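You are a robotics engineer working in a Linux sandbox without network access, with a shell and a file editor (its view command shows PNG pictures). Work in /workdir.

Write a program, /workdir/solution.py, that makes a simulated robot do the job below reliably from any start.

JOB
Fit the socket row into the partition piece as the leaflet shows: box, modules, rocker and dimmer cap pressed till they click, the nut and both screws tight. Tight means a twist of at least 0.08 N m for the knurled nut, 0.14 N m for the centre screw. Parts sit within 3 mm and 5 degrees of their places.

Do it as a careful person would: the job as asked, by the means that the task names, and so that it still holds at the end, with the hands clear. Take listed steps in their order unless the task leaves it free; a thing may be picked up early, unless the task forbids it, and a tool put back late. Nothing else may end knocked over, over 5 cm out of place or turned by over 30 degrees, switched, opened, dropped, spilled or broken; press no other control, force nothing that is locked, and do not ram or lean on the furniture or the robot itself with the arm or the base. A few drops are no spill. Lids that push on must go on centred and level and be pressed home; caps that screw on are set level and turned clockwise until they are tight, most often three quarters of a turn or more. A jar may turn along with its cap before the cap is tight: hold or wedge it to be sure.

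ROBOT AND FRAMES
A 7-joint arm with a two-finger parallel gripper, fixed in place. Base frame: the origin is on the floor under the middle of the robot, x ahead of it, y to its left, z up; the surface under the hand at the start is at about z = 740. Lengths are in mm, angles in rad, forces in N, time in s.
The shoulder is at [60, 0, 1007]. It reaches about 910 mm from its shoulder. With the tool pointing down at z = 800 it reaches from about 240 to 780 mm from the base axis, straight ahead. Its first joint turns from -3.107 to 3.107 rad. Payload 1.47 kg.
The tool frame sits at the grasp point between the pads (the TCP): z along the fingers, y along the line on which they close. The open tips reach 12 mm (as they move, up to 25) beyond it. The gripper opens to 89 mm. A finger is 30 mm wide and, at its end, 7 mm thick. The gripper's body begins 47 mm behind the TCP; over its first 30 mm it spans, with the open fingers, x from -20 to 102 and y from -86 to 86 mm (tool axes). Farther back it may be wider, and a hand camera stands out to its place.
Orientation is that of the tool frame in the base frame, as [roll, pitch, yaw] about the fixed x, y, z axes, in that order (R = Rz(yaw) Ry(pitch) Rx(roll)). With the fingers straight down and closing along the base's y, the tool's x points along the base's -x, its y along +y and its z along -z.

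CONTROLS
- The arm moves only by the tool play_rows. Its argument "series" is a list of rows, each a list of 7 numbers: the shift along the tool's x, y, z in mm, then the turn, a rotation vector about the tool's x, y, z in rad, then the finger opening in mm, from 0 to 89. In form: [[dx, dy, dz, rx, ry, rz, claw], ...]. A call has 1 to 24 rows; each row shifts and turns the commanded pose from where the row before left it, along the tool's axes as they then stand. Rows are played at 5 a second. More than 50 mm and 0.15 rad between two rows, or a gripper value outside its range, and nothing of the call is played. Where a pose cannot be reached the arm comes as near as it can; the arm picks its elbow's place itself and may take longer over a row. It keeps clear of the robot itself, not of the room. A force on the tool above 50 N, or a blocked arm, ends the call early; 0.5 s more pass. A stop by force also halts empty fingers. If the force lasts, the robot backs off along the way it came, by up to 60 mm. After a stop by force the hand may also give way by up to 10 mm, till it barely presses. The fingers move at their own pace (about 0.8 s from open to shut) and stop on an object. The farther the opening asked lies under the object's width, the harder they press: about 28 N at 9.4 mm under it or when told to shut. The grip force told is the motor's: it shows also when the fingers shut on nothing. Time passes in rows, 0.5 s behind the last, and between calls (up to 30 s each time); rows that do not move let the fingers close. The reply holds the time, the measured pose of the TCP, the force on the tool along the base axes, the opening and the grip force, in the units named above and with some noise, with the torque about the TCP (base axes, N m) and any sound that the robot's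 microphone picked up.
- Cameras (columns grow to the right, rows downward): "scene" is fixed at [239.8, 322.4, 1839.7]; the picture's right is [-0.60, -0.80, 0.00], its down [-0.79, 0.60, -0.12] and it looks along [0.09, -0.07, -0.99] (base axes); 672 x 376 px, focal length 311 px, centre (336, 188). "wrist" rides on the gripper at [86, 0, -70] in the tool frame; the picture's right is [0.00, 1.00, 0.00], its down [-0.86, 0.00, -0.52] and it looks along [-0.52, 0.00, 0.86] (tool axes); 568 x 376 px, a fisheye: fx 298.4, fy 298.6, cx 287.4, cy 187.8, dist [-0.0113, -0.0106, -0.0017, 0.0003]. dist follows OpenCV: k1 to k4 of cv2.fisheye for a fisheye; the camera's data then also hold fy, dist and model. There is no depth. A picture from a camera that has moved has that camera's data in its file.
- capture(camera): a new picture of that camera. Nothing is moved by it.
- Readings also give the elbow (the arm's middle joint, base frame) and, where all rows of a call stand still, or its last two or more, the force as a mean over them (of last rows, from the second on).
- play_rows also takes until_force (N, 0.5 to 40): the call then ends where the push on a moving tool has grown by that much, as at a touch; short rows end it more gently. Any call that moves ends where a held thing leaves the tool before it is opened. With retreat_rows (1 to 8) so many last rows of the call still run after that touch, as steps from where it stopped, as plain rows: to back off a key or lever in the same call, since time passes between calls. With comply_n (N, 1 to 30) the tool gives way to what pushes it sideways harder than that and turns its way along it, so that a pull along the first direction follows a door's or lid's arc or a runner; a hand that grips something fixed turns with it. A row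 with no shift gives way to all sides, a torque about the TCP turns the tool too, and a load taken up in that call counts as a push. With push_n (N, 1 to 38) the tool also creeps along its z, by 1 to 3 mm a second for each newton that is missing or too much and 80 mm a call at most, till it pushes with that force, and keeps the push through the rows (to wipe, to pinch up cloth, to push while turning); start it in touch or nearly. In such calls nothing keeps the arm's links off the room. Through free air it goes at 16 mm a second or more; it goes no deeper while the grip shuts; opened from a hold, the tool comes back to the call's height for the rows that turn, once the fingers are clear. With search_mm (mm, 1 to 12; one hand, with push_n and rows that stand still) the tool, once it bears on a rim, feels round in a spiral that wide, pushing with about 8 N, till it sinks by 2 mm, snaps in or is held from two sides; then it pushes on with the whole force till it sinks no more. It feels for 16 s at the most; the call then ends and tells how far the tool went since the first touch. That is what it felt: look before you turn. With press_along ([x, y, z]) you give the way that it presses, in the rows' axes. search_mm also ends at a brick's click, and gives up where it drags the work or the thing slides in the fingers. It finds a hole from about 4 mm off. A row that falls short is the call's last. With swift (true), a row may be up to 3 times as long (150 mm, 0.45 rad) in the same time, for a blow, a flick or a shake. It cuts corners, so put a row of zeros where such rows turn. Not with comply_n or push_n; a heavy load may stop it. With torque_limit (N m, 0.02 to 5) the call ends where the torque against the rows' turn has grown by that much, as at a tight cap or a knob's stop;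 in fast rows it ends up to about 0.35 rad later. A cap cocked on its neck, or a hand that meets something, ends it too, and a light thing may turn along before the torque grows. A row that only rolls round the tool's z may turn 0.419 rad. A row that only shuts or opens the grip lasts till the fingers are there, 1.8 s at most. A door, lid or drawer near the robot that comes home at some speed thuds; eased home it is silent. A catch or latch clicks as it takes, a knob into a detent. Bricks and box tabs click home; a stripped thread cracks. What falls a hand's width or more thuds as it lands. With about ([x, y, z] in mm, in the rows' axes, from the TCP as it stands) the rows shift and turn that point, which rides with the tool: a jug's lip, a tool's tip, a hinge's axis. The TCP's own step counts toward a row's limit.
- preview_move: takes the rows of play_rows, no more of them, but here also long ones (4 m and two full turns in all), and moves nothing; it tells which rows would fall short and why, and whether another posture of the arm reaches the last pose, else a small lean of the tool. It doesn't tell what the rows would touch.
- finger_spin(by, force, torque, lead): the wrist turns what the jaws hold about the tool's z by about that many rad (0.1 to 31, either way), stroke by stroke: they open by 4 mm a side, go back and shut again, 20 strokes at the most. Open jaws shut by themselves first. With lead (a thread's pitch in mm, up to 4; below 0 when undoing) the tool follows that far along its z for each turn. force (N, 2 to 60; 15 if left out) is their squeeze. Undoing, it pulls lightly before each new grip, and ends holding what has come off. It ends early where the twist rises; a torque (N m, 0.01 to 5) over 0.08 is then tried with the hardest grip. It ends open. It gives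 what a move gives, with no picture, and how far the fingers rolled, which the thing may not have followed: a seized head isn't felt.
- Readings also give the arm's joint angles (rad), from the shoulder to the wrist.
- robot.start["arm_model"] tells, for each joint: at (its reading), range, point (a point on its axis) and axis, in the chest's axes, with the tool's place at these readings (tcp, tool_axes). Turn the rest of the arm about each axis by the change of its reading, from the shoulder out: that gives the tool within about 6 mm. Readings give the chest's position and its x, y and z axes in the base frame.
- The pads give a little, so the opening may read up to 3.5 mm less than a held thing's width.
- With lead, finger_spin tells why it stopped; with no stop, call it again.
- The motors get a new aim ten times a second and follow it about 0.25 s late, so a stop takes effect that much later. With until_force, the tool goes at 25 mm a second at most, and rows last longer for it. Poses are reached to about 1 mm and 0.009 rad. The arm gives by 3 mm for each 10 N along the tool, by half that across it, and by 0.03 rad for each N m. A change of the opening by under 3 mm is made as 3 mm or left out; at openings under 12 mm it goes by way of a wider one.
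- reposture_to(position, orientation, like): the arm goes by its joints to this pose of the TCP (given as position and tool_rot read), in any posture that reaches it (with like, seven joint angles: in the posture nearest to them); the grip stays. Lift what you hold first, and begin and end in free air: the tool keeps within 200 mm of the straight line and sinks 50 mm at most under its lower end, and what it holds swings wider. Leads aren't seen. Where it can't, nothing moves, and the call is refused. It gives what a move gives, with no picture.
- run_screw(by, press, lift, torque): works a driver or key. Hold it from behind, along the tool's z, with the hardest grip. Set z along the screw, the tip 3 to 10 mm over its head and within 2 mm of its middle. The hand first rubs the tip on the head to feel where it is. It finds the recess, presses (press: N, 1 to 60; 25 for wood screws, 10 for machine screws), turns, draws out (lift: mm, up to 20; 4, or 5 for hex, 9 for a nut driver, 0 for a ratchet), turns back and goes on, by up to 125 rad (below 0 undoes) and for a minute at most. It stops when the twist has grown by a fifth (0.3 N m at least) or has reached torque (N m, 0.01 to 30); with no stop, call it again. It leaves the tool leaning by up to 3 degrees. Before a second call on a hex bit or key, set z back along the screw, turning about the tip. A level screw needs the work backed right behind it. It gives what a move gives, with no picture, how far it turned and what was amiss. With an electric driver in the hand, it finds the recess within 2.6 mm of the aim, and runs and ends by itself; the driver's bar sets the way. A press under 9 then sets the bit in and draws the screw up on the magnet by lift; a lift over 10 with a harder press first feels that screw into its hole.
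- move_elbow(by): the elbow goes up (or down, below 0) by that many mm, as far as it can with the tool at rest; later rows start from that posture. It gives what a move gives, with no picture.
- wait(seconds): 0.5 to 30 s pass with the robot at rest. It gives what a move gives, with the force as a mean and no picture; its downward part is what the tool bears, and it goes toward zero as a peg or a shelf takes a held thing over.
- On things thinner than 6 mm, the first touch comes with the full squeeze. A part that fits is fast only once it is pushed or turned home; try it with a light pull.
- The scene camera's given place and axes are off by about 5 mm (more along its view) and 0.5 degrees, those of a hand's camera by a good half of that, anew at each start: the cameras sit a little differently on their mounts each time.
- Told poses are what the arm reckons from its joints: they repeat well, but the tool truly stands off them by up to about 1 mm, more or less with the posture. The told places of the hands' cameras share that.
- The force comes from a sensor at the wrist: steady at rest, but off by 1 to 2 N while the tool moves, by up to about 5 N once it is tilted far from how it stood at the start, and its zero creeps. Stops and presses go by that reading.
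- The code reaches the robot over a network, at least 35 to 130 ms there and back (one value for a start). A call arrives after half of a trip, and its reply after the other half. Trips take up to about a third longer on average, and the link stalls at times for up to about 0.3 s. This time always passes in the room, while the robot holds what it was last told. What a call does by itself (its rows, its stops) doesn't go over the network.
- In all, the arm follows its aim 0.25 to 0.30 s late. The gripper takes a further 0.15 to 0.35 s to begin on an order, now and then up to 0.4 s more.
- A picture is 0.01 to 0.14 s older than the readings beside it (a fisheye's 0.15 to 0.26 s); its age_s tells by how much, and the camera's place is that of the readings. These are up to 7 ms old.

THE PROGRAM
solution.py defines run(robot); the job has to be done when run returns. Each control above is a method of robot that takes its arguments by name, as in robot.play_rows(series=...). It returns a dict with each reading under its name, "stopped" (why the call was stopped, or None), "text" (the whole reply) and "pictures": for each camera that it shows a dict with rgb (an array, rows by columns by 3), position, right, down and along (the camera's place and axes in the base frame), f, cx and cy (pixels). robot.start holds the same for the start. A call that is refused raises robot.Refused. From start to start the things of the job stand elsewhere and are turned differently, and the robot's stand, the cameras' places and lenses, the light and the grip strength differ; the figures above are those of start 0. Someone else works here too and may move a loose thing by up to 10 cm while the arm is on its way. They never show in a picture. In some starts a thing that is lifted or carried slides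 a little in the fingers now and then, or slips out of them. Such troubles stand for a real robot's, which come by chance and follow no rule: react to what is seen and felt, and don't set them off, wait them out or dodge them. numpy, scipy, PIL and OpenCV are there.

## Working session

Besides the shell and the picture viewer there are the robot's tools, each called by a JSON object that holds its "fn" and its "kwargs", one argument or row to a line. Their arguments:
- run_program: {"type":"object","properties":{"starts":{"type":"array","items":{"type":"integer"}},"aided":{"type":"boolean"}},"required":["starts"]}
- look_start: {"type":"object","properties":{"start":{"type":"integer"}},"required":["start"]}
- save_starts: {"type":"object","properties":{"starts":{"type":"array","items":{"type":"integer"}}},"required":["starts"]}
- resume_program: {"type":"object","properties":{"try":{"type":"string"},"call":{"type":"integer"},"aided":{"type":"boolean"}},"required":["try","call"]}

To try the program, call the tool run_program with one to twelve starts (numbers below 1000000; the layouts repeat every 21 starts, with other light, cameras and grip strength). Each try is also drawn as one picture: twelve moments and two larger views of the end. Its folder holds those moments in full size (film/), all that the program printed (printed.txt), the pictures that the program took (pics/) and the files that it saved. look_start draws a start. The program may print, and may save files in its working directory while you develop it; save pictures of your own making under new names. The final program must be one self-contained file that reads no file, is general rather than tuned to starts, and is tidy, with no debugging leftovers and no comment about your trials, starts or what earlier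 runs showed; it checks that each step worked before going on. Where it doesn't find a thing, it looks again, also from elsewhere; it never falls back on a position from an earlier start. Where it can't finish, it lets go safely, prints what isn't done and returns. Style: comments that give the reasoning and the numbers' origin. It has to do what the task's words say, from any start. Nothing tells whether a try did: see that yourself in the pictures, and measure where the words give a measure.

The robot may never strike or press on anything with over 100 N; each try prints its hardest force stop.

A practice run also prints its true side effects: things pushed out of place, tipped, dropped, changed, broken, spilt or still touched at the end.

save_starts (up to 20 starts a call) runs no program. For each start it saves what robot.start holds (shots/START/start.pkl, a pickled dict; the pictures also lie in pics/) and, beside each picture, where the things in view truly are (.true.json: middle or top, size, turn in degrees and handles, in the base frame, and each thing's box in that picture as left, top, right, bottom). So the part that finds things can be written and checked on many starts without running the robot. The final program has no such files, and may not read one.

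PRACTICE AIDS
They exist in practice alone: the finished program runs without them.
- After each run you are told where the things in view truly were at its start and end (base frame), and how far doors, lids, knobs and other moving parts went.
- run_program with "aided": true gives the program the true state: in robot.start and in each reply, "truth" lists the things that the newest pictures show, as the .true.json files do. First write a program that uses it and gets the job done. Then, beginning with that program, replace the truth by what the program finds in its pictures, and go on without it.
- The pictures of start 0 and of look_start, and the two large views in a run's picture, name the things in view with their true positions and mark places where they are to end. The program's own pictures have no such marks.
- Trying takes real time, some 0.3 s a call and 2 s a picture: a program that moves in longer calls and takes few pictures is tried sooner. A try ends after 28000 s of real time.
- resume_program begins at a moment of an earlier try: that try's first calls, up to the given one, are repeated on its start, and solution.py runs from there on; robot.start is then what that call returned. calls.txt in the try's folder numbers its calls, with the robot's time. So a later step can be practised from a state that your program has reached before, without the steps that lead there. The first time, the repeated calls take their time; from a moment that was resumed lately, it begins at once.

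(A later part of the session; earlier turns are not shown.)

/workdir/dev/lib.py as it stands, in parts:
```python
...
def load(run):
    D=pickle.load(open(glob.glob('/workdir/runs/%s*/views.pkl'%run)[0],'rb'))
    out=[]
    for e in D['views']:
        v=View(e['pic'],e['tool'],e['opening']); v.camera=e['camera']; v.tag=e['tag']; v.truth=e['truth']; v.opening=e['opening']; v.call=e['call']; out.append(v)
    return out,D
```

```bash
cd /workdir && cat src/d_screw.py src/d_survey.py src/e_bench.py
```

```text
def brassness(rgb):
    """Brass gives back far less blue than the wood does, in light and shade alike."""
    return np.log((rgb[..., 0] + rgb[..., 1] + 12) / (2 * rgb[..., 2] + 12))


class ScrewFit:
    """A screw is too small and shiny for edges, so its outline is laid over its colour."""

    PARTS = [apply(SCREW_TIP, np.vstack([circle(width, z)[:, :3] for width, z in rings]))
             for rings in (((3.2, 0), (4.5, 0.8), (4.5, SHANK)), ((HEAD, SHANK), (HEAD, 14), (6.3, SCREW)))]

    def __init__(self, guess, view):
        self.view, self.pose, self.share = view, guess, 0.
        middle = apply(guess, (-4, 0, 3))
        if not view.sees(middle[None])[0]:
            return
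        self.scale = view.data["f"] / norm(middle - view.eye)
        self.half = int(14 * self.scale) + 3
        self.centre = np.round(view.project(middle))
        window = brassness(cv2.getRectSubPix(view.rgb, (2 * self.half + 1,) * 2, tuple(self.centre)))
        window = np.maximum(window - np.median(window), 0)
        self.contrast = np.sort(window.ravel())[-int(35 * self.scale ** 2):].mean()
        self.seen = np.clip(window / (0.6 * self.contrast + 1e-3), 0, 1)
        # The search starts on the colour's centre of mass, in every heading.
        weight = self.seen ** 3 + 1e-9
        pixel = np.array([(weight * index).sum() for index in np.indices(weight.shape)[::-1]]) / weight.sum()
        middle = view.ground(self.centre + pixel - self.half, middle[2])

        def place(x):
            return flat(middle[0] + x[0], middle[1] + x[1], guess[2, 3], x[2] / 8) @ pose((3, 0, 0))

        def mismatch(x):
            return -self.overlap(place(x))

        starts = [np.array([0, 0, 8 * yaw * DEG]) for yaw in range(0, 360, 15)]
        start = min(starts, key=mismatch)
        found = [minimize(mismatch, x, method="Nelder-Mead",
                          options=dict(initial_simplex=np.vstack([x, x + np.eye(3)]), xatol=0.03, fatol=1e-3))
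                 for x in (start, start + (0, 0, 8 * np.pi))]
        best = min(found, key=lambda result: result.fun)
        self.pose, self.share = place(best.x), -best.fun
        say('   screw fit', self.pose[:3, 3], yaw_of(self.pose) / DEG, [round(-r.fun, 3) for r in found], self.contrast)

    def overlap(self, T):
        size = 2 * self.half + 1
        canvas = np.zeros((4 * size, 4 * size), np.uint8)
        for part in self.PARTS:
            corners = (self.view.project(apply(T, part)) - self.centre + self.half + 0.375) * 64
            cv2.fillConvexPoly(canvas, cv2.convexHull(corners.astype(np.int32)), 255, shift=4)
        drawn = cv2.GaussianBlur(cv2.resize(canvas, (size, size), interpolation=cv2.INTER_AREA) / 255, (0, 0), 0.8)
        return 2 * (drawn * self.seen).sum() / ((drawn ** 2).sum() + (self.seen ** 2).sum() + 1e-6)

    def good(self):
        return self.share > 0.75 and self.contrast > 0.2


# ---------------------------------------------------------------- finding things

def tone(rgb, wood):
    """A colour against the bench's: log of red / green, of blue / green, and of green. That
    takes out the camera's colour cast and exposure."""
    red, green, blue = np.moveaxis(np.log((rgb + 10) / (wood + 10)), -1, 0)
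    return np.stack([red - green, blue - green, green], -1)


class Survey:
    """Pictures from above, laid over each other on a grid round a level pose. An edge falls on
    the same cell in all of them only when the grid is set at its height."""

    def __init__(self, views, frame, half, cell=1.5):
        self.views, self.frame, self.cell = views, frame, cell
        x, y = (np.arange(-size, size, cell) for size in half)
        self.corner, self.grid = np.array([x[0], y[0]]), np.stack([*np.meshgrid(x, y), np.zeros((len(y), len(x)))], -1)
        self.cover(())

    def cover(self, solids):
        """Leave out of the pictures what is known already."""
        self.clear, self.spectra = [view.clear(solids) for view in self.views], {}

    def place(self, row, column, yaw=0.):
        return self.frame @ flat(*(self.corner + self.cell * np.array([column, row])), 0, yaw)

    def layers(self, height):
        """Each picture on the grid, with a weight that falls off with distance and slant."""
        points = apply(self.frame, self.grid + height * UP)
        for view, clear in zip(self.views, self.clear):
            pixels = view.project(points)
            steep = (view.eye[2] - points[..., 2]) / np.linalg.norm(points - view.eye, axis=-1)
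            yield view, view.sample(pixels), (view.sample(pixels, clear) > 0.9) * np.maximum(steep - 0.5, 0) ** 2

    def spectrum(self, height):
        """Edges as complex numbers with twice their angle, so that dark-light and light-dark
        count alike. They saturate from a step of 5 grey levels a cell, above the wood's grain."""
        if height not in self.spectra:
            total, weights = 0, 0.01
            for _, image, weight in self.layers(height):
                slope = cv2.Sobel(image, -1, 1, 0, scale=1 / 8) + 1j * cv2.Sobel(image, -1, 0, 1, scale=1 / 8)
                edge = (slope ** 2).mean(2)
                total, weights = total + weight * edge / (np.abs(edge) + 25), weights + weight
            self.spectra[height] = fft2((total / weights).astype(np.complex64))
        return self.spectra[height]

    def matches(self, shape, rest=np.eye(4), count=8):
        """The poses where the most of a shape's edges are met, as it rests so on the grid."""
        edges = apply_edges(rest, shape.edges)
        edges = edges[~hidden(np.array([0, 0, 5e3]), edges[:, :3], rest @ shape.solids, -0.4)]
        # Each height costs a layer, so a slanting shape is sampled at its six fullest ones.
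        heights = np.round(edges[:, 2] / 3) * 3
        levels, counts = np.unique(heights, return_counts=True)
        taken = np.isin(heights, levels[np.argsort(-counts, kind="stable")[:6]])
        edges, heights = edges[taken], heights[taken]
        radius = np.linalg.norm(edges[:, :2], axis=1).max()
        size = self.grid.shape[:2]
        best, best_yaw = np.full(size, -1.), np.zeros(size)
        for yaw in np.arange(shape.turn[0] * DEG, shape.turn[1] * DEG + 1e-3, 2 * self.cell / radius):
            turned = apply_edges(flat(0, 0, 0, yaw), edges)
            columns, rows = np.round(turned[:, :2] / self.cell).astype(int).T
            across = -np.exp(2j * np.arctan2(turned[:, 4], turned[:, 3])) / len(edges)
            product = 0
            for height in np.unique(heights):
                pattern, here = np.zeros(size, np.complex64), heights == height
                np.add.at(pattern, (rows[here] % size[0], columns[here] % size[1]), across[here])
                product = product + self.spectrum(height) * fft2(pattern).conj()
            score = ifft2(product).real
            best, best_yaw = np.maximum(best, score), np.where(score > best, yaw, best_yaw)
        for _ in range(count):
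            row, column = np.unravel_index(best.argmax(), size)
            yield best[row, column], self.place(row, column, best_yaw[row, column]) @ rest
            cv2.circle(best, (int(column), int(row)), int(12 / self.cell), -1, -1)

    def tone_at(self, points):
        """The colour at some points; the median over the pictures sets glare aside."""
        tones = []
        for view, clear in zip(self.views, self.clear):
            pixels = view.project(points)[None]
            shown = view.sample(pixels, clear)[0] > 0.9
            if shown.mean() > 0.6 and norm((points.mean(0) - view.eye)[:2]) < 1.1 * (view.eye[2] - points[0, 2]):
                tones.append(np.median(tone(view.sample(pixels)[0, shown], view.wood), 0))
        return np.median(tones, 0) if tones else np.full(3, 9.)

    def find(self, name, blockers=(), least=0.1):
        """Where a thing lies, or None. Edges propose places and the colour picks among them;
        glare and shade change the brightness most, and strong colours more than pale ones."""
        shape, found = SHAPES[name], []
        for score, T in self.matches(shape):
            off = norm((self.tone_at(apply(T, shape.face)) - shape.tone) * (1, 1, 0.25)) / (0.3 + norm(shape.tone[:2]))
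            found.append((score - off, score, off, T))
        merit, score, off, T = max(found, key=lambda candidate: candidate[0])
        near = sorted(self.views, key=lambda view: norm((view.eye - T[:3, 3]) * (1, 1, 0.5)))[:4]
        fit = Fit(shape, T, near, LYING, 4 * shape.slack + 1, blockers)
        say('find', name, 'merit %.2f score %.2f off %.2f' % (merit, score, off), 'share %.2f' % fit.share, fit.count, 'next %.2f' % sorted(c[0] for c in found)[-2], self.tone_at(apply(T, shape.face)))
        return squared(shape, fit.pose, near, blockers) if merit > least and fit.good(0.45) else None

    def brass_spots(self, height=3):
        """Places of brassy spots as small as a screw, the plainest first."""
        total, weights = 0, 1e-4
        for view, image, weight in self.layers(height):
            total, weights = total + weight * (brassness(image) - brassness(view.wood)), weights + weight
        spot = cv2.GaussianBlur((total / weights).astype(np.float32), (0, 0), 2 / self.cell)
        spot -= cv2.morphologyEx(spot, cv2.MORPH_OPEN, np.ones((int(16 / self.cell),) * 2))
        while spot.max() > 0.15:
            row, column = np.unravel_index(spot.argmax(), spot.shape)
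            say('brass spot', spot.max(), self.corner + self.cell * np.array([column, row]))
            yield self.place(row, column)
            cv2.circle(spot, (int(column), int(row)), int(12 / self.cell), 0, -1)


def squared(shape, T, views, blockers):
    """Of a pose and the same turned by a quarter, the one with the darker marks."""
    if shape.marks is None:
        return T
    poses, darker = (T, T @ flat(0, 0, 0, np.pi / 2)), 0
    for view in views:
        points = [apply(P, shape.marks) for P in poses]
        shown = [view.sees(p, blockers) & ~hidden(view.eye, p, T @ shape.solids, -0.4) for p in points]
        if min(s.mean() for s in shown) > 0.4:
            a, b = (np.log(view.sample(view.project(p[s])[None])[0].mean(1) + 10) for p, s in zip(points, shown))
            # A thin line is met by only a few of the points.
            darker += (np.percentile(b, 12) - np.percentile(a, 12)) / norm(view.eye - T[:3, 3]) ** 2
    say('   squared', darker * 1e5)
    return poses[int(darker < 0)]


# ---------------------------------------------------------------- the bench

SCREWS = ("first screw", "second screw")
PARTS = ("box", "frame", "dimmer module", "data module", "power module", "switch module",
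         "socket cover", "data cover", "dimmer cover", "rocker", "cap", "nut")
# A camera that looks straight down, the top of its picture toward a level pose's +x.
LOOKING_DOWN = flat(0, 0, 0, -np.pi / 2) @ DOWN


def kind_of(name):
    return "screw" if name in SCREWS else name


def shape_of(name):
    return SHAPES[kind_of(name)]


class Bench:
    """Knows where the things are, and moves and looks without hitting them."""

    def __init__(self, robot):
        self.robot, self.arm = robot, Arm(robot)
        self.chain = self.arm.chain
        self.mount = np.eye(4)
        self.camera = inv(self.arm.pose) @ View(robot.start["pictures"]["wrist"]).told
        self.level = 740.                    # the task's figure, until the partition is touched
        self.at = {}                         # name: pose, of all that is not in the hand
        self.held, self.in_hand = None, None

    def solids(self, *but):
        found = [T @ shape_of(name).solids for name, T in self.at.items() if name not in but]
        return np.concatenate(found) if found else np.zeros((0, 4, 4))

    def carried(self, T):
        return T @ self.in_hand @ shape_of(self.held).solids if self.held else np.zeros((0, 4, 4))

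    def links(self, q):
        """The forearm and the wrist, which are about 100 mm thick."""
        _, points, _ = self.chain.forward(q)
        return np.array([beam(points[3], points[4], 50), beam(points[4], points[6], 45)])

    def room(self, q, solids):
        """How far the arm, the hand and its load are from everything at these joints."""
        T, width = self.chain.forward(q)[0], self.arm.width
        moving = np.concatenate([T @ fingers(width), T @ hand_body(width), self.carried(T), self.links(q)])
        return min(clearance(moving, solids), lowest(moving) - self.level)

    def aloft(self, q):
        """Joints for the tool pulled in and up, over everything, with the same bearing and roll."""
        bearing = self.chain.polar(self.chain.forward(q)[0])[1]
        x, y = self.chain.shoulder[:2] + 400 * np.array([np.cos(bearing), np.sin(bearing)])
        high = self.chain.solve(flat(x, y, self.level + 380 + 130 * (self.held == "driver"), bearing) @ DOWN)
        return np.r_[high[:6], q[6]]

    def travel(self, T):
        """Go to a pose in free air, by way of higher ones if the direct way is too tight."""
        start, goal, solids = self.arm.joints, self.chain.solve(T), self.solids()
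        if goal is None:
            raise Trouble("a pose is out of reach")
        ends = min(self.room(start, solids), self.room(goal, solids))

        def room(way):
            return min(self.room(a + (b - a) * share, solids) for a, b in zip(way, way[1:])
                       for share in np.linspace(0, 1, 3 + int(np.abs(b - a).max() / 0.1)))

        for way in ([start, goal], [start, self.aloft(goal), goal], [start, self.aloft(start), goal],
                    [start, self.aloft(start), self.aloft(goal), goal]):
            if room(way) >= min(25, 0.8 * ends):
                break
        for q in way[1:-1]:
            self.arm.swing(self.chain.forward(q)[0], q)
        self.arm.swing(T, goal)

    def snap(self):
        """A wrist picture. It may be 0.26 s old and the arm 0.3 s late, so stand first."""
        self.arm.play([], still=1)
        reply = self.robot.capture(camera="wrist")
        view = View(reply["pictures"]["wrist"], self.arm.pose, self.arm.width).mounted(self.mount)
        keep(view, self.held, reply.get("truth"))
        return view

    def look(self, point, height, heading=0.):
        """A picture of a point from that far above, or None. Where the arm cannot bring the
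        camera straight over it, the camera leans."""
        frame, solids = flat(*point[:2], self.level, self.chain.polar(pose(point))[1] + heading), self.solids()
        for lean in np.array([0, 10, -10, 20, -20, 30, -30, 40]) * DEG:
            T = frame @ pose((-height * np.tan(lean), 0, height), (0, -lean, 0)) @ LOOKING_DOWN @ inv(self.camera)
            q = self.chain.solve(T)
            if q is not None and self.room(q, solids) > 20:
                self.travel(T)
                view = self.snap()
                return view.meter(self.at["partition"]) if "partition" in self.at else view
        return None

    def look_over(self, frame, xs, ys, height):
        """Pictures of a grid of points, taken to and fro."""
        points = [(x, y, 0) for row, y in enumerate(ys) for x in xs[::(-1) ** row]]
        views = [self.look(point, height) for point in apply(frame, points)]
        return [view for view in views if view]

    def blockers(self, view, *but):
        return np.concatenate([self.solids(*but), self.carried(view.tool)])

    def refit(self, name, view, spread=LYING, reach=8.):
        """Correct a thing's place from a picture. False if it is not where it was."""
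        shape, blockers = shape_of(name), self.blockers(view, name)
        fit = ScrewFit(self.at[name], view) if name in SCREWS else Fit(shape, self.at[name], [view], spread, reach, blockers)
        if fit.good():
            self.at[name] = squared(shape, fit.pose, [view], blockers)
        return fit.good()

    def calibrate(self):
        """The told camera pose is off by some mm. Pictures of the partition from four rolls of
        the wrist show by how much, but for the height, which a light touch gives."""
        arm, views, centre = self.arm, [], self.at["partition"]
        bearing = self.chain.polar(centre)[1]
        for roll in (-130, -45, 45, 130):
            self.travel(flat(*centre[:2, 3], self.level + 195, bearing + roll * DEG) @ DOWN)
            views.append(self.snap().meter(centre))
        spread = np.array([15, 15, 5, 0.003, 0.003, 0.1])
        fit = Fit(SHAPES["partition"], centre, views, spread, 14., mount=(np.eye(4), MOUNT))
        over = flat(*fit.pose[:2, 3], self.level + BOARD + tip(20), yaw_of(fit.pose)) @ flat(0, -55, 0, np.pi / 2) @ DOWN
        self.travel(raised(over, 60))
        arm.grip(20)
        arm.line(raised(over, 12), until_force=3)
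        if not arm.line(raised(over, -12), step=1.5, until_force=3):
            raise Trouble("the partition was not felt where it was seen")
        self.level = arm.pose[2, 3] - tip(20) - BOARD
        arm.lift(60)
        arm.grip(89)
        spread[2] = 0.05
        fit = Fit(SHAPES["partition"], flat(*fit.pose[:2, 3], self.level, yaw_of(fit.pose)), views, spread, 6.,
                  mount=(fit.mount, MOUNT))
        if not fit.good(0.7):
            raise Trouble("the partition does not fit its pictures")
        self.mount, self.at["partition"] = fit.mount, flat(*fit.pose[:2, 3], self.level, yaw_of(fit.pose))
        say("mount", self.mount[:3, 3], turn_of(self.mount) / DEG, self.level, fit.share, turn_of(fit.pose) / DEG)
        return views

    def find_partition(self):
        """From 560 mm up the fisheye takes in all that the arm can reach in one direction."""
        self.arm.lift(max(0, self.level + 380 - self.arm.pose[2, 3]))
        for bearing in np.array([0, 40, -40, 80, -80]) * DEG:
            frame = flat(*self.chain.shoulder[:2], self.level, bearing) @ pose((480, 0, 0))
            view = self.look(frame[:3, 3], 560)
            if view:
                survey = Survey([view], frame, (400, 620), 3.)
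                view.meter(next(survey.matches(SHAPES["partition"]))[1])
                T = survey.find("partition", least=0.4)
                if T is not None:
                    # Its x runs to the right as the leaflet is read, from the robot's side.
                    away = (T[:3, 3] - self.chain.shoulder) @ T[:3, 1] > 0
                    self.at["partition"] = flat(*T[:2, 3], self.level, yaw_of(T) + np.pi * (not away))
                    return
        raise Trouble("the partition is not found")

    def spot(self, name, survey, least=0.1):
        """Search a survey for a thing, with all that is known left out of it. Gives whether it is there."""
        self.at.pop(name, None)
        survey.cover(self.solids())
        if name not in SCREWS:
            T = survey.find(name, self.solids(), least)
            if T is not None:
                self.at[name] = T
            return T is not None
        # From afar a screw is a speck. A close look shows whether it is one, and how it lies.
        near = (T for T in survey.brass_spots() if self.chain.polar(T)[0] < 860)
        for T, _ in zip(near, range(4)):
            for heading in (0, 50 * DEG, -50 * DEG):
                view = self.look(T[:3, 3], 215, heading)
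                if view and view.sees(raised(T, 3)[None, :3, 3], self.solids())[0]:
                    fit = ScrewFit(T, view)
                    if fit.good():
                        self.at[name] = fit.pose
                        return True
                    break
        return False

    def survey_bench(self, shift=0., height=400.):
        """Twelve pictures cover the bench as far as the arm reaches; from 400 mm up the fingers
        stay over the leaflet and the driver."""
        return self.look_over(self.at["partition"] @ pose((shift, shift, 0)), (-380, -140, 100, 320), (-150, 20, 190), height)

    def whole(self, views):
        return Survey(views, self.at["partition"] @ pose((-20, 50, 0)), (500, 330))

    def explore(self):
        """Find the tall things first, so that the camera can then be calibrated lower down."""
        self.find_partition()
        views = []
        for shift, height in ((0, 400), (-50, 440), (50, 440)):
            views += self.survey_bench(shift, height)
            behind = Survey(views, self.at["partition"] @ pose((0, 230, 0)), (450, 150))
            if self.spot("leaflet", behind) and self.spot("tool block", self.whole(views)):
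                break
        else:
            raise Trouble("the leaflet or the driver is not found")
        self.at["driver"] = self.at["tool block"]
        views += self.calibrate()
        survey = self.whole([view.mounted(self.mount) for view in views])
        rough = self.at.pop("driver")
        self.spot("tool block", survey)
        self.at["driver"] = self.at.setdefault("tool block", rough)
        for name in PARTS:
            self.spot(name, survey)
        for name in ("hand driver", "strip"):
            self.spot(name, survey, 0.3)
        for name in SCREWS:
            self.spot(name, survey)
        for name in (*PARTS, *SCREWS):
            if name not in self.at:
                self.find_again(name)
        for name, T in self.at.items(): R = inv(self.at['partition']) @ T; say('at', name, R[:3, 3], round(yaw_of(R) / DEG))

    def find_again(self, name):
        """Look round where a thing was last, then over the whole bench, from new places each time."""
        last = self.at.pop(name, None)
        self.arm.grip(89)
        if last is not None:
            frame = flat(*last[:2, 3], self.level, yaw_of(self.at["partition"]))
            if self.spot(name, Survey(self.look_over(frame, (-70, 70), (-70, 70), 330), frame, (220, 220)), 0.2):
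                return
        for shift, height in ((30, 400), (-40, 330)):
            if self.spot(name, self.whole(self.survey_bench(shift, height))):
                return
        raise Trouble(f"the {name} is not found")
```

```bash
cd /workdir && cat src/f_hand.py src/h_job.py
```

```text
# ---------------------------------------------------------------- taking and putting

class Grip:
    """A way to hold a part: the camera's heading in the part's frame, the width between the
    pads, and how high over the part's foot the fingertips end. fits: it can be fitted so."""

    def __init__(self, heading, width, low, fits=True, x=0., tilt=0.):
        self.heading, self.width, self.low, self.fits, self.x, self.tilt = heading * DEG, width, low, fits, x, tilt * DEG

    def tool(self, tilt=0., slide=0.):
        """The tool in the part's frame. A tilt about the closing line keeps the pads flat on
        the part and brings the wrist nearer; then the pads' low corner is set on the middle."""
        tilt += self.tilt
        ends = pose((slide + 22 * np.sin(tilt), 0, self.low + 15 * abs(np.sin(tilt))), (0, -tilt, 0))
        return flat(self.x, 0, 0, self.heading) @ ends @ DOWN @ pose((0, 0, -tip(self.width)))


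def square(width, low, across_fits=True):
    return [Grip(heading, width, low, heading % 180 == 90 or across_fits) for heading in (0, 90, 180, 270)]


def round_about(width, low):
    return [Grip(heading, width, low) for heading in range(0, 360, 15)]


GRIPS = {
    # The box hangs level from its middle divider; outside it the fingers would meet the board.
    "box": [Grip(heading, 2, 20) for heading in (90, 270)],
    # Across the row the fingers would land on the box's pins.
    **{name: square(BLOCK, PLATE + 1.5, False) for name in SHAPES if "module" in name},
    "frame": [Grip(heading, 81, 3) for heading in (0, 180)] + [Grip(heading, 24, 1.5, False) for heading in (90, 270)],
    "socket cover": square(COVER, 7), "data cover": square(COVER, 7), "rocker": square(COVER, 7),
    "dimmer cover": square(COVER, 5.5), "nut": round_about(21, 2.5), "cap": round_about(36, 8),
    # The head goes in the pads' corner, so that the shank stands clear of the fingers' side.
    "screw": [Grip(0, HEAD, 1, x=11.5), Grip(180, HEAD, 1, False), Grip(0, HEAD, 1, False)],
    # The driver often stands too far out for an upright hand. From the side the camera also sees its pad.
    "driver": [Grip(270, 42, 172, tilt=tilt) for tilt in (-30, -35, -40)]}

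HOVER = 90.       # the tool looks from this far over a grip; the fingertips then clear the partition


class Hand(Bench):

    def __init__(self, robot):
        super().__init__(robot)
        self.astray = set()                  # parts that fell, and have to be looked for
        self.gripped = 0.                    # the opening when the held part was taken

    def reachable(self, T, *rises):
        q = self.chain.solve(T)
        return q is not None and all(self.chain.solve(raised(T, rise), q) is not None for rise in rises)

    def play_left(self, T, opening, width, solids):
        """The least gap round the hand while it comes down on a grip and shuts."""
        hand = np.concatenate([T @ pose((0, 0, tip(width) - tip(opening))) @ fingers(opening), T @ hand_body(opening)])
        return min(clearance(raised(hand, rise), solids, 6.) for rise in (0, 8, 20, 40, 65))

    def plan_grip(self, name):
        """The cheapest grip with room for the hand: grip, tool in the part's frame, opening, and
        whether the part can be fitted from it."""
        solids, options = self.solids(name), []
        for grip in GRIPS[kind_of(name)]:
            for tilt in np.array([0, 12, 24, 36, 48, -12, -24]) * DEG:
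                for slide in (0, 8, -8):
                    fits = grip.fits and tilt == 0 and slide == 0
                    options.append((10 * (not fits) + 10 * abs(tilt) + abs(slide) / 4, grip, grip.tool(tilt, slide), fits))
        best, least = None, 1e3
        for cost, grip, tool, fits in sorted(options, key=lambda option: option[0]):
            T = self.at[name] @ tool
            if cost >= least or not self.reachable(T, HOVER):
                continue
            for margin in (8, 5, 3):
                opening = min(89, grip.width + 2 * margin)
                gap = min(self.play_left(T, opening, grip.width, solids), margin - 1.5)
                total = cost + 4 / max(gap, 1e-3) + 0.1 * abs(self.chain.solve(T)[6])
                if gap > 0.5 and total < least:
                    best, least = (grip, tool, opening, fits), total
        if best is None:
            raise Trouble(f"there is no room to grip the {name}")
        return best

    def take(self, name):
        """Pick a part up. Gives whether it can be fitted from this grip."""
        arm = self.arm
        if name in self.astray:
            self.find_again(name)
            self.astray.remove(name)
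        for _ in range(8):
            grip, tool, opening, fits = self.plan_grip(name)
            hover = raised(self.at[name] @ tool, HOVER)
            arm.grip(89)
            self.travel(hover)
            if not self.refit(name, self.snap()):
                self.find_again(name)
                continue
            T = self.at[name] @ tool
            if norm(T[:2, 3] - hover[:2, 3]) > 4 or norm(turn_of(inv(T) @ hover)) > 0.06 + 0.1 * (name in SCREWS):
                continue
            arm.grip(opening)
            if not (arm.line(raised(T, HOVER - 15)) or arm.line(T, step=6, until_force=6)):
                arm.grip(0)
                # The pads give, so the opening reads up to 3.5 mm less than the width.
                if -4.5 < arm.width - grip.width < 2.5 and arm.width > 0.5:
                    # The pads centre and square the part; along them it stays as it lay.
                    off = inv(arm.pose) @ T
                    self.held, self.in_hand = name, pose(off[:3, 3] * (1, 0, 1), turn_of(off) * (0, 1, 0)) @ inv(tool)
                    self.gripped = arm.width
                    del self.at[name]
                    arm.line(hover, step=25)
                    return self.still_held(self.snap()) and fits
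                say('bad width', arm.width)
                arm.grip(opening)
            arm.line(hover)
        raise Trouble(f"the {name} could not be picked up")

    def still_held(self, view):
        """Measure how the part sits in the fingers."""
        if self.empty():
            raise Trouble(f"the {self.held} slipped out of the fingers")
        if self.held in SCREWS:
            return True
        shape, guess, pads = shape_of(self.held), view.tool @ self.in_hand, view.tool @ pose((0, 0, 18))
        fit = Fit(shape, guess, [view], GRIPPED, 4., about=pads)
        for slid in (2, 6, 10, 14):
            if not fit.good(0.8):
                other = Fit(shape, raised(guess, -slid), [view], SLID, 6., about=pads)
                fit = other if other.share > fit.share + 0.08 else fit
        if fit.good(0.5):
            self.in_hand = inv(view.tool) @ fit.pose
            say('in hand', self.in_hand[:3, 3], turn_of(self.in_hand @ DOWN) / DEG)
        return fit.good(0.5)

    def empty(self):
        return self.arm.slipped or self.arm.width < max(0.5, self.gripped - 5)

    def recover(self):
        """After a trouble: get clear, and get the hand free without dropping anything."""
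        arm = self.arm
        if self.held and self.empty():
            T = arm.pose @ self.in_hand
            self.astray.add(self.held)
            self.at[self.held], self.held = flat(*T[:2, 3], self.level, yaw_of(T)), None
        arm.slipped = False
        arm.resync()
        arm.lift(np.clip(self.level + 200 - arm.pose[2, 3], 0, 80), step=15)
        if self.held:
            self.set_down()

    def let_go(self, margin=5.):
        self.at[self.held], self.held = self.arm.pose @ self.in_hand, None
        self.arm.grip(max(self.arm.width + 3 + 2 * margin, 16))

    def free_spot(self):
        """The tool's pose for setting the held part down where it is easy to grip again."""
        name, solids, shape = self.held, self.solids(), shape_of(self.held)
        spots = [flat(x, y, 0, yaw * DEG) for x in range(-360, 361, 20) for y in range(-170, 171, 20)
                 for yaw in range(0, 360, 45)]
        spots = [self.at["partition"] @ spot for spot in spots]
        # What lies between things that stand on the bench is bench.
        hull = cv2.convexHull(np.float32([T[:2, 3] for T in self.at.values()]))
        spots = [spot for spot in spots if cv2.pointPolygonTest(hull, tuple(spot[:2, 3]), True) > -10]
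        spots.sort(key=lambda spot: abs(self.chain.polar(spot)[0] - 420))
        for wanted in (25, 14, 6):
            for spot in spots:
                T = spot @ inv(self.in_hand)
                if clearance(spot @ shape.solids, solids) < wanted or not self.reachable(T, HOVER):
                    continue
                after = [(spot @ grip.tool(), grip.width) for grip in GRIPS[kind_of(name)] if grip.fits]
                if abs(self.chain.solve(T)[6]) < 2 and self.play_left(T, self.arm.width + 16, self.arm.width, solids) > 5 \
                        and any(self.reachable(G, HOVER) and self.play_left(G, min(89, width + 16), width, solids) > 5
                                for G, width in after):
                    return T
        raise Trouble(f"there is no free place for the {name}")

    def set_down(self):
        T = self.free_spot()
        self.travel(raised(T, HOVER))
        self.arm.line(raised(T, 12), until_force=8)
        self.arm.line(raised(T, -4), step=2, until_force=3)
        name = self.held
        self.let_go()
        self.at[name] = flat(*self.at[name][:2, 3], self.level, yaw_of(self.at[name]))
        self.arm.lift(HOVER)

    def fetch(self, name):
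        """Get a part into the hand the way it is fitted, by way of a free spot if need be."""
        for _ in range(3):
            if self.take(name):
                return
            self.set_down()
        raise Trouble(f"the {name} cannot be gripped the way it is fitted")


# ---------------------------------------------------------------- the job

class Seat:
    """Where a part ends: place in the row and height of its foot over the bench. Coming down it
    can first touch at entry over that; under inside it is past every rim and can be pressed."""

    def __init__(self, x, z, entry, inside, clicks=False):
        self.pose, self.entry, self.inside, self.clicks = pose((x, 0, z)), entry, inside, clicks


SEATS = {
    "box": Seat(0, 18, 47, 12, True),
    "power module": Seat(PLACES[0], 38, 30, 2.6, True), "data module": Seat(PLACES[1], 38, 30, 2.6, True),
    "switch module": Seat(PLACES[2], 38, 30, 2.6, True), "dimmer module": Seat(PLACES[3], 38, 30, 2.6, True),
    "frame": Seat(0, 63, 37, 1.7),
    "socket cover": Seat(PLACES[0], 70, 8, 2), "data cover": Seat(PLACES[1], 70, 8, 2),
    "rocker": Seat(PLACES[2], 70, 10, 3.5, True), "dimmer cover": Seat(PLACES[3], 70, 30, 2),
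    "nut": Seat(PLACES[3], 79, 21, 12), "cap": Seat(PLACES[3], 80, 20, 10, True)}

FLOOR = 70 + COVER_FLOOR          # where a screw enters its cover, over the bench
STANDING = FLOOR + 7.6            # the top of a screw that stands on its thread


class Job(Hand):

    def where(self):
        """The held part's pose in the partition's frame."""
        return inv(self.at["partition"]) @ self.arm.pose @ self.in_hand

    def easiest(self, targets, *rises):
        """Of poses for the held part, the one with room for the arm and its joints far from their ends."""
        solids = self.solids()

        def merit(target):
            T = self.at["partition"] @ target @ inv(self.in_hand)
            if not self.reachable(T, *rises):
                return -np.inf
            q = self.chain.solve(T)
            return min(0, clearance(self.links(q), solids) - 10) - abs(q[6]) - abs(q[3] - 1.8)

        return max(targets, key=merit)

    def line_up(self, target, rise):
        """Hover over a target and give the tool's pose for it. Part and partition are measured
        in one picture, so the errors of arm and camera drop out."""
        partition = self.at["partition"]
        self.travel(raised(partition @ target @ inv(self.in_hand), rise))
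        view = self.snap()
        if not self.still_held(view):
            raise Trouble(f"the {self.held} has shifted in the fingers")
        fit = Fit(SHAPES["partition"], partition, [view], np.array([1, 1, 0.05, 0.001, 0.001, 0.005]), 4.,
                  self.blockers(view, "partition"))
        return (fit.pose if fit.good() else partition) @ target @ inv(self.in_hand)

    def lower(self, T, entry, inside, reach=4):
        """Bring the tool down toward T, feeling round wherever the part lands on a rim."""
        arm = self.arm
        arm.line(raised(T, entry + 4), until_force=8)
        arm.heard = ""
        self.rest = arm.force[2]
        for _ in range(3):
            arm.line(raised(T, -3), step=2, until_force=5)
            landed = arm.pose[2, 3] - T[2, 3]
            say('landed', landed, self.where()[:3, 3])
            if landed < inside:
                return True
            arm.push(10, 2, self.rest, search_mm=reach)
            found = arm.pose[2, 3] - T[2, 3]
            say('searched', found, self.where()[:3, 3])
            arm.relax(self.rest)
            if found < inside:
                return True
            if landed - found > 1.5:
                T = pose((*(arm.pose - T)[:2, 3], 0)) @ T
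            arm.lift(1.5)
        return False

    def set_in(self, name):
        """Fetch a part and lower it into its seat."""
        seat = SEATS[name]
        self.fetch(name)
        turns = range(0, 360, 15 if name in ("nut", "cap") else 180)
        target = self.easiest([seat.pose @ flat(0, 0, 0, turn * DEG) for turn in turns], -3, seat.entry + 45)
        for _ in range(3):
            T = self.line_up(target, seat.entry + 45)
            if self.lower(T, seat.entry, seat.inside):
                if self.still_held(self.snap()) and self.where()[2, 3] - target[2, 3] < seat.inside + 0.5:
                    return target
            self.arm.line(raised(T, seat.entry + 45), step=10)
        raise Trouble(f"the {name} does not go into its place")

    def leave(self, name, target):
        """Let go of a fitted part and see that it stays."""
        self.let_go(3)
        self.arm.lift(HOVER)
        self.arm.grip(89)
        self.at[name] = self.at["partition"] @ target
        view = self.snap()
        fit = Fit(shape_of(name), self.at[name], [view], np.array([1, 1, 1, 0.01, 0.01, 0.02]), 5., self.blockers(view, name))
        R = inv(self.at['partition']) @ fit.pose; say(name, 'in partition', R[:3, 3], turn_of(R) / DEG, fit.share)

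    def fit_part(self, name):
        target = self.set_in(name)
        # Push fits take up to 45 N; at 50 N the robot stops by itself.
        if SEATS[name].clicks and not ("snap" in self.arm.heard or self.arm.press(47, "snap", self.rest)):
            say('no click', self.where()[:3, 3])
            raise Trouble(f"the {name} does not click")
        say('pressed', self.where()[:3, 3])
        self.leave(name, target)

    def fit_nut(self, name):
        arm = self.arm
        target = self.set_in(name)
        for _ in range(6):
            stopped = arm.call("finger_spin", by=20, force=15, torque=0.14, lead=1.)
            arm.resync()
            say('spun', self.where()[:3, 3])
            if stopped:
                break
        if not (stopped and "torque asked for" in stopped):
            raise Trouble("the nut does not get tight")
        self.leave(name, target)

    def stand_screw(self, name, x):
        """The hand is pitched nearly level so that the screw hangs upright. Pointing along the
        row, the fingers lie in the data cover's channel and can set it 6 mm deep."""
        arm = self.arm
        self.fetch(name)
        T = self.at["partition"] @ pose((x, 0, FLOOR - 6)) @ inv(SCREW_TIP) @ inv(self.in_hand)
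        self.travel(raised(T, 55))
        # Under the cover's 3 mm floor comes the module's hole; only in that does it stay upright.
        if not self.lower(T, 8, 1.7, reach=3):
            raise Trouble("the screw does not go into its hole")
        self.let_go(3)
        del self.at[name]
        arm.lift(50)

    def drive_screw(self, x):
        arm = self.arm
        target = self.easiest([flat(x, 0, STANDING - BIT, turn * DEG) for turn in range(0, 360, 30)], -10, 30)
        T = self.line_up(target, 30)
        for aside in [(0, 0)] + [(r * np.cos(a), r * np.sin(a)) for r in (2, 3.6) for a in np.arange(6) * np.pi / 3 + r]:
            aim = pose((*aside, 0)) @ T
            arm.line(raised(aim, 5), step=5, until_force=4, still=1)
            # The arm's aim is coarse in angle, which counts at the end of the long driver.
            aim = pose((*((aim - arm.pose) @ self.in_hand)[:2, 3], 0)) @ aim
            rest = arm.force[2]
            arm.line(raised(aim, -6), step=1, until_force=3)
            touch = self.where()[2, 3] - target[2, 3]
            say('bit touch', aside, self.where()[:3, 3], touch)
            # In the recess the tip stands 2.5 mm under the head's top, beside the head over 5 mm.
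            if -4.5 < touch < -1.1:
                arm.heard = ""
                for _ in range(5):
                    arm.push(13, 8, rest)
                    if "click" in arm.heard:
                        break
                twist = arm.reply["moment"][2]
                say('driven', twist, self.where()[:3, 3], 'click' in arm.heard)
                arm.relax(rest)
                self.unwind()
                if twist > 0.25:
                    arm.lift(30, step=3, until_force=8)
                    return
            arm.lift(8, step=3)
        raise Trouble("the bit finds no recess")

    def unwind(self):
        """The clutch leaves the bit wedged in the screw; the hand gives way to the twist."""
        arm = self.arm
        for _ in range(3):
            twist = arm.reply["moment"][2]
            if abs(twist) < 0.1:
                break
            axis = (arm.aim @ self.in_hand)[:3, 3]
            arm.line(pose(axis, (0, 0, 0.09 * twist)) @ pose(-axis) @ arm.aim, still=2)

    def put_driver_back(self, home):
        arm = self.arm
        self.travel(raised(home @ inv(self.in_hand), HOVER))
        self.still_held(self.snap())
        T = home @ inv(self.in_hand)
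        for aside in [(0, 0)] + [(3 * np.cos(a), 3 * np.sin(a)) for a in np.arange(6) * np.pi / 3]:
            aim = pose((*aside, 0)) @ T
            arm.line(raised(aim, 72), until_force=4)
            arm.line(raised(aim, -3), step=4, until_force=4)
            say('driver down', arm.pose[2, 3] - T[2, 3])
            if arm.pose[2, 3] - T[2, 3] < 6:
                self.let_go(8)
                arm.lift(HOVER)
                return
        raise Trouble("the driver does not go into its block")

    def tighten_screws(self):
        home = self.at["tool block"]
        self.take("driver")
        for x in PLACES[:2]:
            self.drive_screw(x)
        self.put_driver_back(home)

    def clear_opening(self):
        """What lies under the opening would be shut in by the box."""
        shaft = self.at["partition"] @ block(SLOT[0] + 40, SLOT[1], 0, BOARD)[None]
        inside = [name for name in (*PARTS, *SCREWS) if clearance(self.at[name] @ shape_of(name).solids, shaft) < 0]
        for name in sorted(inside, key=lambda name: -shape_of(name).height):
            self.take(name)
            self.set_down()

    def steps(self):
        """The leaflet's steps in its order."""
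        def fit(*names):
            return [(f"the {name}", self.fit_nut if name == "nut" else self.fit_part, name) for name in names]

        return [("finding the parts", self.explore), ("clearing the opening", self.clear_opening),
                *fit("box", "power module", "data module", "switch module", "dimmer module", "frame",
                     "socket cover", "data cover"),
                ("the data cover's screw", self.stand_screw, SCREWS[0], PLACES[1]),
                ("the socket cover's screw", self.stand_screw, SCREWS[1], PLACES[0]),
                ("tightening the screws", self.tighten_screws), *fit("rocker", "dimmer cover", "nut", "cap")]
```

```bash
cd /workdir && cat dev/t7.py dev/t6.py dev/trace.py dev/aid.py dev/lib.py dev/sv.py mont.py
```

```text
def go(b,first=None):
    import traceback
    steps=b.steps()
    if first: steps=steps[[s[0] for s in steps].index(first)+1:]
    for what,step,*a in steps:
        for attempt in range(2):
            try: step(*a); break
            except Trouble as t:
                say('TROUBLE',what,t); print('TROUBLE',what,t); save(b,'trouble')
                if attempt or 'not found' in str(t): return
                b.recover()
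        save(b,what)
    print('ALL DONE')
def run(robot):
  try: go(Job(robot))
  finally: dump()
def run(robot):
  try:
    b=restore(Job,robot,'033_start31','nut')
    b.fit_part('cap'); save(b,'cap')
  finally: dump()
import pickle as _pk, re as _re, os as _os
np.set_printoptions(precision=2, suppress=True, linewidth=200)
_LOG = open('trace.txt', 'w') if _os.path.basename(_os.getcwd()) not in ('dev', 'workdir', 'src') else open(_os.devnull, 'w')
_N = [0]
_VIEWS = []
_DRAW = [True]
def say(*a):
    print(*a, file=_LOG, flush=True)
def _short(t):
    t=t.replace('the force on the tool changed by as much as was asked; the commanded pose now lies on the row\'s line, as far along as the tool got','FORCE')
    return _re.sub(r'mean force: \[.*?\]','',t)[:400]
def trace(arm, control, arguments):
    _N[0] += 1
    r = arm.reply
    extra = [l for l in r['text'].split('\n') if not _re.match(r'(time_s|position|tool_rot|contact_force|moment|width|grasp_force|joint|elbow|chest)', l)]
    opt = {k: v for k, v in arguments.items() if k not in ('series','position','like','orientation')}
    say('  #%d' % _N[0], control if control != 'play_rows' else 'rows%d' % len(arguments['series']), opt or '', 't', r['time_s'], r['position'], 'F', r['contact_force'], 'w', r['width'], r['grasp_force'], 'j3 %.2f' % r['joint angles'][2], _short(' | '.join(extra)))
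_FITS = [0]
def trace_fit(fit, shape, views, seen):
    if not _DRAW[0] or len(views) > 1: return
    _FITS[0] += 1
    v = views[0]; shown, pixels, normal, found = seen[0]
    im = cv2.resize(v.data['rgb'][..., ::-1], None, fx=2, fy=2, interpolation=cv2.INTER_CUBIC)
    P = v.project(apply(fit.pose, shape.edges[shown, :3]))
    for q, p, n, f in zip(P, pixels, normal, found):
        ok = f and abs((q - p) @ n) < 0.8
        cv2.circle(im, tuple(int(k) for k in (q + .5) * 2), 1, (0, 255, 0) if ok else (255, 0, 255), -1)
    name = [k for k, s in SHAPES.items() if s is shape]
    cv2.imwrite('fit%03d_%s.jpg' % (_FITS[0], name[0].replace(' ', '_') if name else 'x'), im)
    say('   fit', _FITS[0], name, fit.pose[:3, 3], turn_of(fit.pose) / DEG, 'share %.2f n %d miss %.2f' % (fit.share, fit.count, fit.miss))
def keep(view, tag, truth=None):
    _N[0] += 1
    _VIEWS.append(dict(pic=view.data, tool=view.tool, opening=getattr(view, 'opening', 0), camera=view.camera, tag=tag, call=_N[0], truth=truth))
    say('  #%d' % _N[0], 'capture', len(_VIEWS) - 1, tag)
def dump(**more):
    _pk.dump(dict(views=_VIEWS, **more), open('views.pkl', 'wb'))
NAMES={'cavity box':'box','four-way frame':'frame','switch rocker':'rocker','knurled nut':'nut','dimmer cap':'cap','electric cross screwdriver':'driver','socket row leaflet':'leaflet','tool block':'tool block'}
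def aided_world(b):
    import sys,pickle,glob
    T0={t['name']:t['centre'] for t in b.robot.start['truth']}
    def miss(i):
        L={t['name']:t['centre'] for t in pickle.load(open('/workdir/dev/truth.pkl','rb'))[i]}
        return np.median([norm(np.array(L[n])-T0[n]) for n in T0 if n in L])
    layout=min(range(20),key=miss); say('layout',layout)
    f=[x for x in glob.glob('/workdir/runs/0*_start%d/log.pkl'%layout) if x.split('/')[3][:3] in('009','010','011')][0]
    L=pickle.load(open(f,'rb')); x=pickle.load(open('/workdir/dev/part.pkl','rb'))[layout]
    b.at['partition']=flat(x[0],x[1],740,x[3]/100); S=[]
    for e in L['log']:
        for t in e['truth']:
            n=NAMES.get(t['name'],t['name'])
            if n=='centre screw':
                if not any(np.allclose(t['centre'],u['centre'],atol=3) for u in S): S.append(t)
            elif n in SHAPES:
                b.at[n]=flat(*t['centre'][:2],740,t['yaw']*DEG)
                if n=='leaflet': b.at[n]=b.at[n]@pose((0,-96,0))
    for n in('driver','tool block'): b.at[n]=b.at['partition']@pose((-440,100,0))
    for i,t in enumerate(S): b.at['screw %d'%(i+1)]=flat(*t['centre'][:2],740,t['yaw']*DEG+np.pi)@pose((4.5,0,0))
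def save(b,tag):
    d={k:v for k,v in b.__dict__.items() if k not in('robot','arm','chain')}
    _pk.dump((d,b.chain.__dict__,b.arm.aim,b.arm.opening,_N[0]),open('state_%s.pkl'%tag.replace(' ','_'),'wb')); say('== saved',tag,'at call',_N[0])
def restore(cls,robot,run,tag):
    import glob
    d,ch,aim,opening,n=_pk.load(open(glob.glob('/workdir/runs/%s*/state_%s.pkl'%(run,tag.replace(' ','_')))[0],'rb'))
    b=cls.__new__(cls); b.__dict__.update(d); b.robot=robot; b.chain=Chain.__new__(Chain); b.chain.__dict__.update(ch)
    a=b.arm=Arm.__new__(Arm); a.robot,a.chain,a.reply,a.heard,a.aim,a.opening,a.slipped=robot,b.chain,robot.start,'',aim,opening,False; _N[0]=n
    a.play([],1); return b
import sys,glob,pickle,os
os.chdir('/workdir')
for _f in sorted(glob.glob('/workdir/src/[a-y]_*.py'))+['/workdir/dev/trace.py']: exec(compile(open(_f).read(),_f,'exec'))
_DRAW[0]=False
sys.path.insert(0,'/workdir')
from mont import mont
def load(run):
    D=pickle.load(open(glob.glob('/workdir/runs/%s*/views.pkl'%run)[0],'rb'))
    out=[]
    for e in D['views']:
        v=View(e['pic'],e['tool'],e['opening']); v.camera=e['camera']; v.tag=e['tag']; v.truth=e['truth']; v.opening=e['opening']; v.call=e['call']; out.append(v)
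    return out,D
from lib import *
def survey(s):
    f=[x for x in glob.glob('/workdir/runs/0*_start%d/log.pkl'%s) if x.split('/')[3][:3] in('009','010','011')][0]
    return pickle.load(open(f,'rb'))
NAMES={'cavity box':'box','four-way frame':'frame','switch rocker':'rocker','knurled nut':'nut','dimmer cap':'cap','electric cross screwdriver':'driver','socket row leaflet':'leaflet'}
def world(s):
    """views (calibrated), W, truth poses"""
    L=survey(s); V=[]
    for e in L['log']:
        if e['cam']=='wrist':
            T=np.eye(4); T[:3,:3]=e['R']; T[:3,3]=e['p']; V.append(View(e['pic'],T,e['width']))
    cache='/workdir/dev/cal%d.pkl'%s
    if not os.path.exists(cache):
        x=pickle.load(open('/workdir/dev/part.pkl','rb'))[s]
        f=Fit(SHAPES['partition'],flat(x[0],x[1],739.8,x[3]/100),V,np.array([15,15,0.05,0.001,0.001,0.1]),8.,mount=(np.eye(4),MOUNT))
        pickle.dump((f.pose,f.mount),open(cache,'wb')); print(s,f.share,f.mount[:3,3])
    W,M=pickle.load(open(cache,'rb'))
    for v in V: v.mounted(M)
    at={};S=[]
    for e in L['log']:
        for t in e['truth']:
            n=NAMES.get(t['name'],t['name'])
            if n=='centre screw':
                if not any(np.allclose(t['centre'],u['centre'],atol=3) for u in S): S.append(t)
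            else:
                at[n]=flat(*t['centre'][:2],739.8,t.get('yaw',0)*DEG)
                if n=='leaflet': at[n]=at[n]@pose((0,-96,0))
    for i,t in enumerate(S): at['screw %d'%(i+1)]=flat(*t['centre'][:2],739.8,t['yaw']*DEG+np.pi)@pose((4.5,0,0))
    return V,W,at
import sys,cv2,numpy as np
def mont(files,cols,out,scale=1.0,labels=None):
    ims=[cv2.imread(f) if isinstance(f,str) else f for f in files]
    ims=[cv2.resize(i,None,fx=scale,fy=scale,interpolation=cv2.INTER_CUBIC if scale>1 else cv2.INTER_AREA) for i in ims]
    h=max(i.shape[0] for i in ims);w=max(i.shape[1] for i in ims)
    rows=(len(ims)+cols-1)//cols
    M=np.zeros((rows*h,cols*w,3),np.uint8)
    for k,i in enumerate(ims):
        M[k//cols*h:k//cols*h+i.shape[0],k%cols*w:k%cols*w+i.shape[1]]=i
        if labels: cv2.putText(M,str(labels[k]),(k%cols*w+4,k//cols*h+16),0,0.55,(0,255,255),2)
    cv2.imwrite(out,M)
if __name__=='__main__':
    mont(sys.argv[4:],int(sys.argv[2]),sys.argv[1],float(sys.argv[3]),[f.split('/')[-1][:3] for f in sys.argv[4:]])
```

```bash
cd /workdir && ls runs/035_start14 && tail -8 runs/035_start14/trace.txt | cut -c1-260 && cat runs/035_start14/printed.txt | tail -20 && grep -n -B6 -A3 "TROUBLE" runs/035_start1/trace.txt | cut -c1-260 | head -80; tail -5 runs/035_start14/calls.txt | cut -c1-400
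```

```text
calls.txt
film
film.png
fit001_partition.jpg
fit002_partition.jpg
pics
printed.txt
solution.py
state_trouble.pkl
trace.txt
views.pkl
  #16 reposture_to  t 20.5 [321.1, 293.2, 1036.9] F [0.3, 0.5, -0.3] w 88.9 0.0 j3 0.02 
  #17 rows1  t 21.4 [321.1, 293.2, 1036.8] F [0.2, 0.5, -0.2] w 88.9 0.1 j3 0.01 
  #18 capture 4 None
  #19 reposture_to  t 23.0 [310.9, 70.1, 1037.2] F [0.1, 0.3, -0.2] w 88.9 0.0 j3 -0.00 
  #20 rows1  t 23.9 [311.0, 70.5, 1037.2] F [0.4, 0.2, -0.3] w 88.9 0.0 j3 0.00 
  #21 capture 5 None
TROUBLE finding the parts reposture_to was refused: it found no way there; nothing moved
== saved trouble at call 21
TROUBLE finding the parts reposture_to was refused: it found no way there; nothing moved
TROUBLE finding the parts reposture_to was refused: it found no way there; nothing moved
215-  #134 capture 28 None
216-   fit 20 ['power module'] [ 343.61 -151.12  739.29] [  0.05  -0.02 -43.99] share 0.53 n 165 miss 0.25
217-  #135 rows3  t 230.1 [344.4, -150.0, 883.4] F [0.0, 0.0, 0.2] w 88.9 0.1 j3 -0.04 
218-  #136 reposture_to  t 232.4 [276.5, -81.7, 974.1] F [0.3, 0.1, 1.0] w 88.9 0.0 j3 -0.00 
219-  #137 rows1  t 233.1 [276.6, -81.6, 975.1] F [0.3, -0.1, 1.2] w 88.9 0.0 j3 -0.00 
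220-  #138 capture 29 None
221:TROUBLE the power module reposture_to was refused: it found no way there; nothing moved
222-== saved trouble at call 138
223-  #139 rows1  t 234.1 [276.6, -81.6, 975.0] F [0.3, -0.1, 1.3] w 88.9 0.0 j3 -0.00 
17 21.4 s play_rows
18 21.4 s capture
19 23.0 s reposture_to
20 23.9 s play_rows
21 23.9 s capture
```

```bash
cd /workdir && python3 -c "
import pickle
s=pickle.load(open('shots/0/start.pkl','rb'))
import numpy as np
np.set_printoptions(precision=3,suppress=True)
m=s['arm_model']
for k,v in m.items(): print(k,np.array(v))
"
```

```text
at [ 1.13  -0.418 -0.018  2.347 -0.008  1.212 -2.025]
range [[-3.054  3.054]
 [-2.025  2.059]
 [-3.054  3.054]
 [-0.052  3.159]
 [-3.054  3.054]
 [-1.658  3.107]
 [-3.054  3.054]]
point [[  60.     0.     0. ]
 [  60.     0.     0. ]
 [   9.2 -107.6  267.7]
 [  30.6  -64.7  289.1]
 [ 183.9  247.7  241.6]
 [ 183.9  247.7  241.6]
 [ 217.3  316.   144.6]]
axis [[ 0.     0.     1.   ]
 [-0.904  0.426  0.   ]
 [-0.173 -0.367  0.914]
 [-0.897  0.442  0.007]
 [ 0.411  0.841 -0.351]
 [-0.898  0.439 -0.   ]
 [ 0.001  0.    -1.   ]]
slides [False False False False False False False]
tcp [217.4 316.   -5.2]
tool_axes [[-1.     0.001 -0.001]
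 [ 0.001  1.     0.   ]
 [ 0.001  0.    -1.   ]]
```

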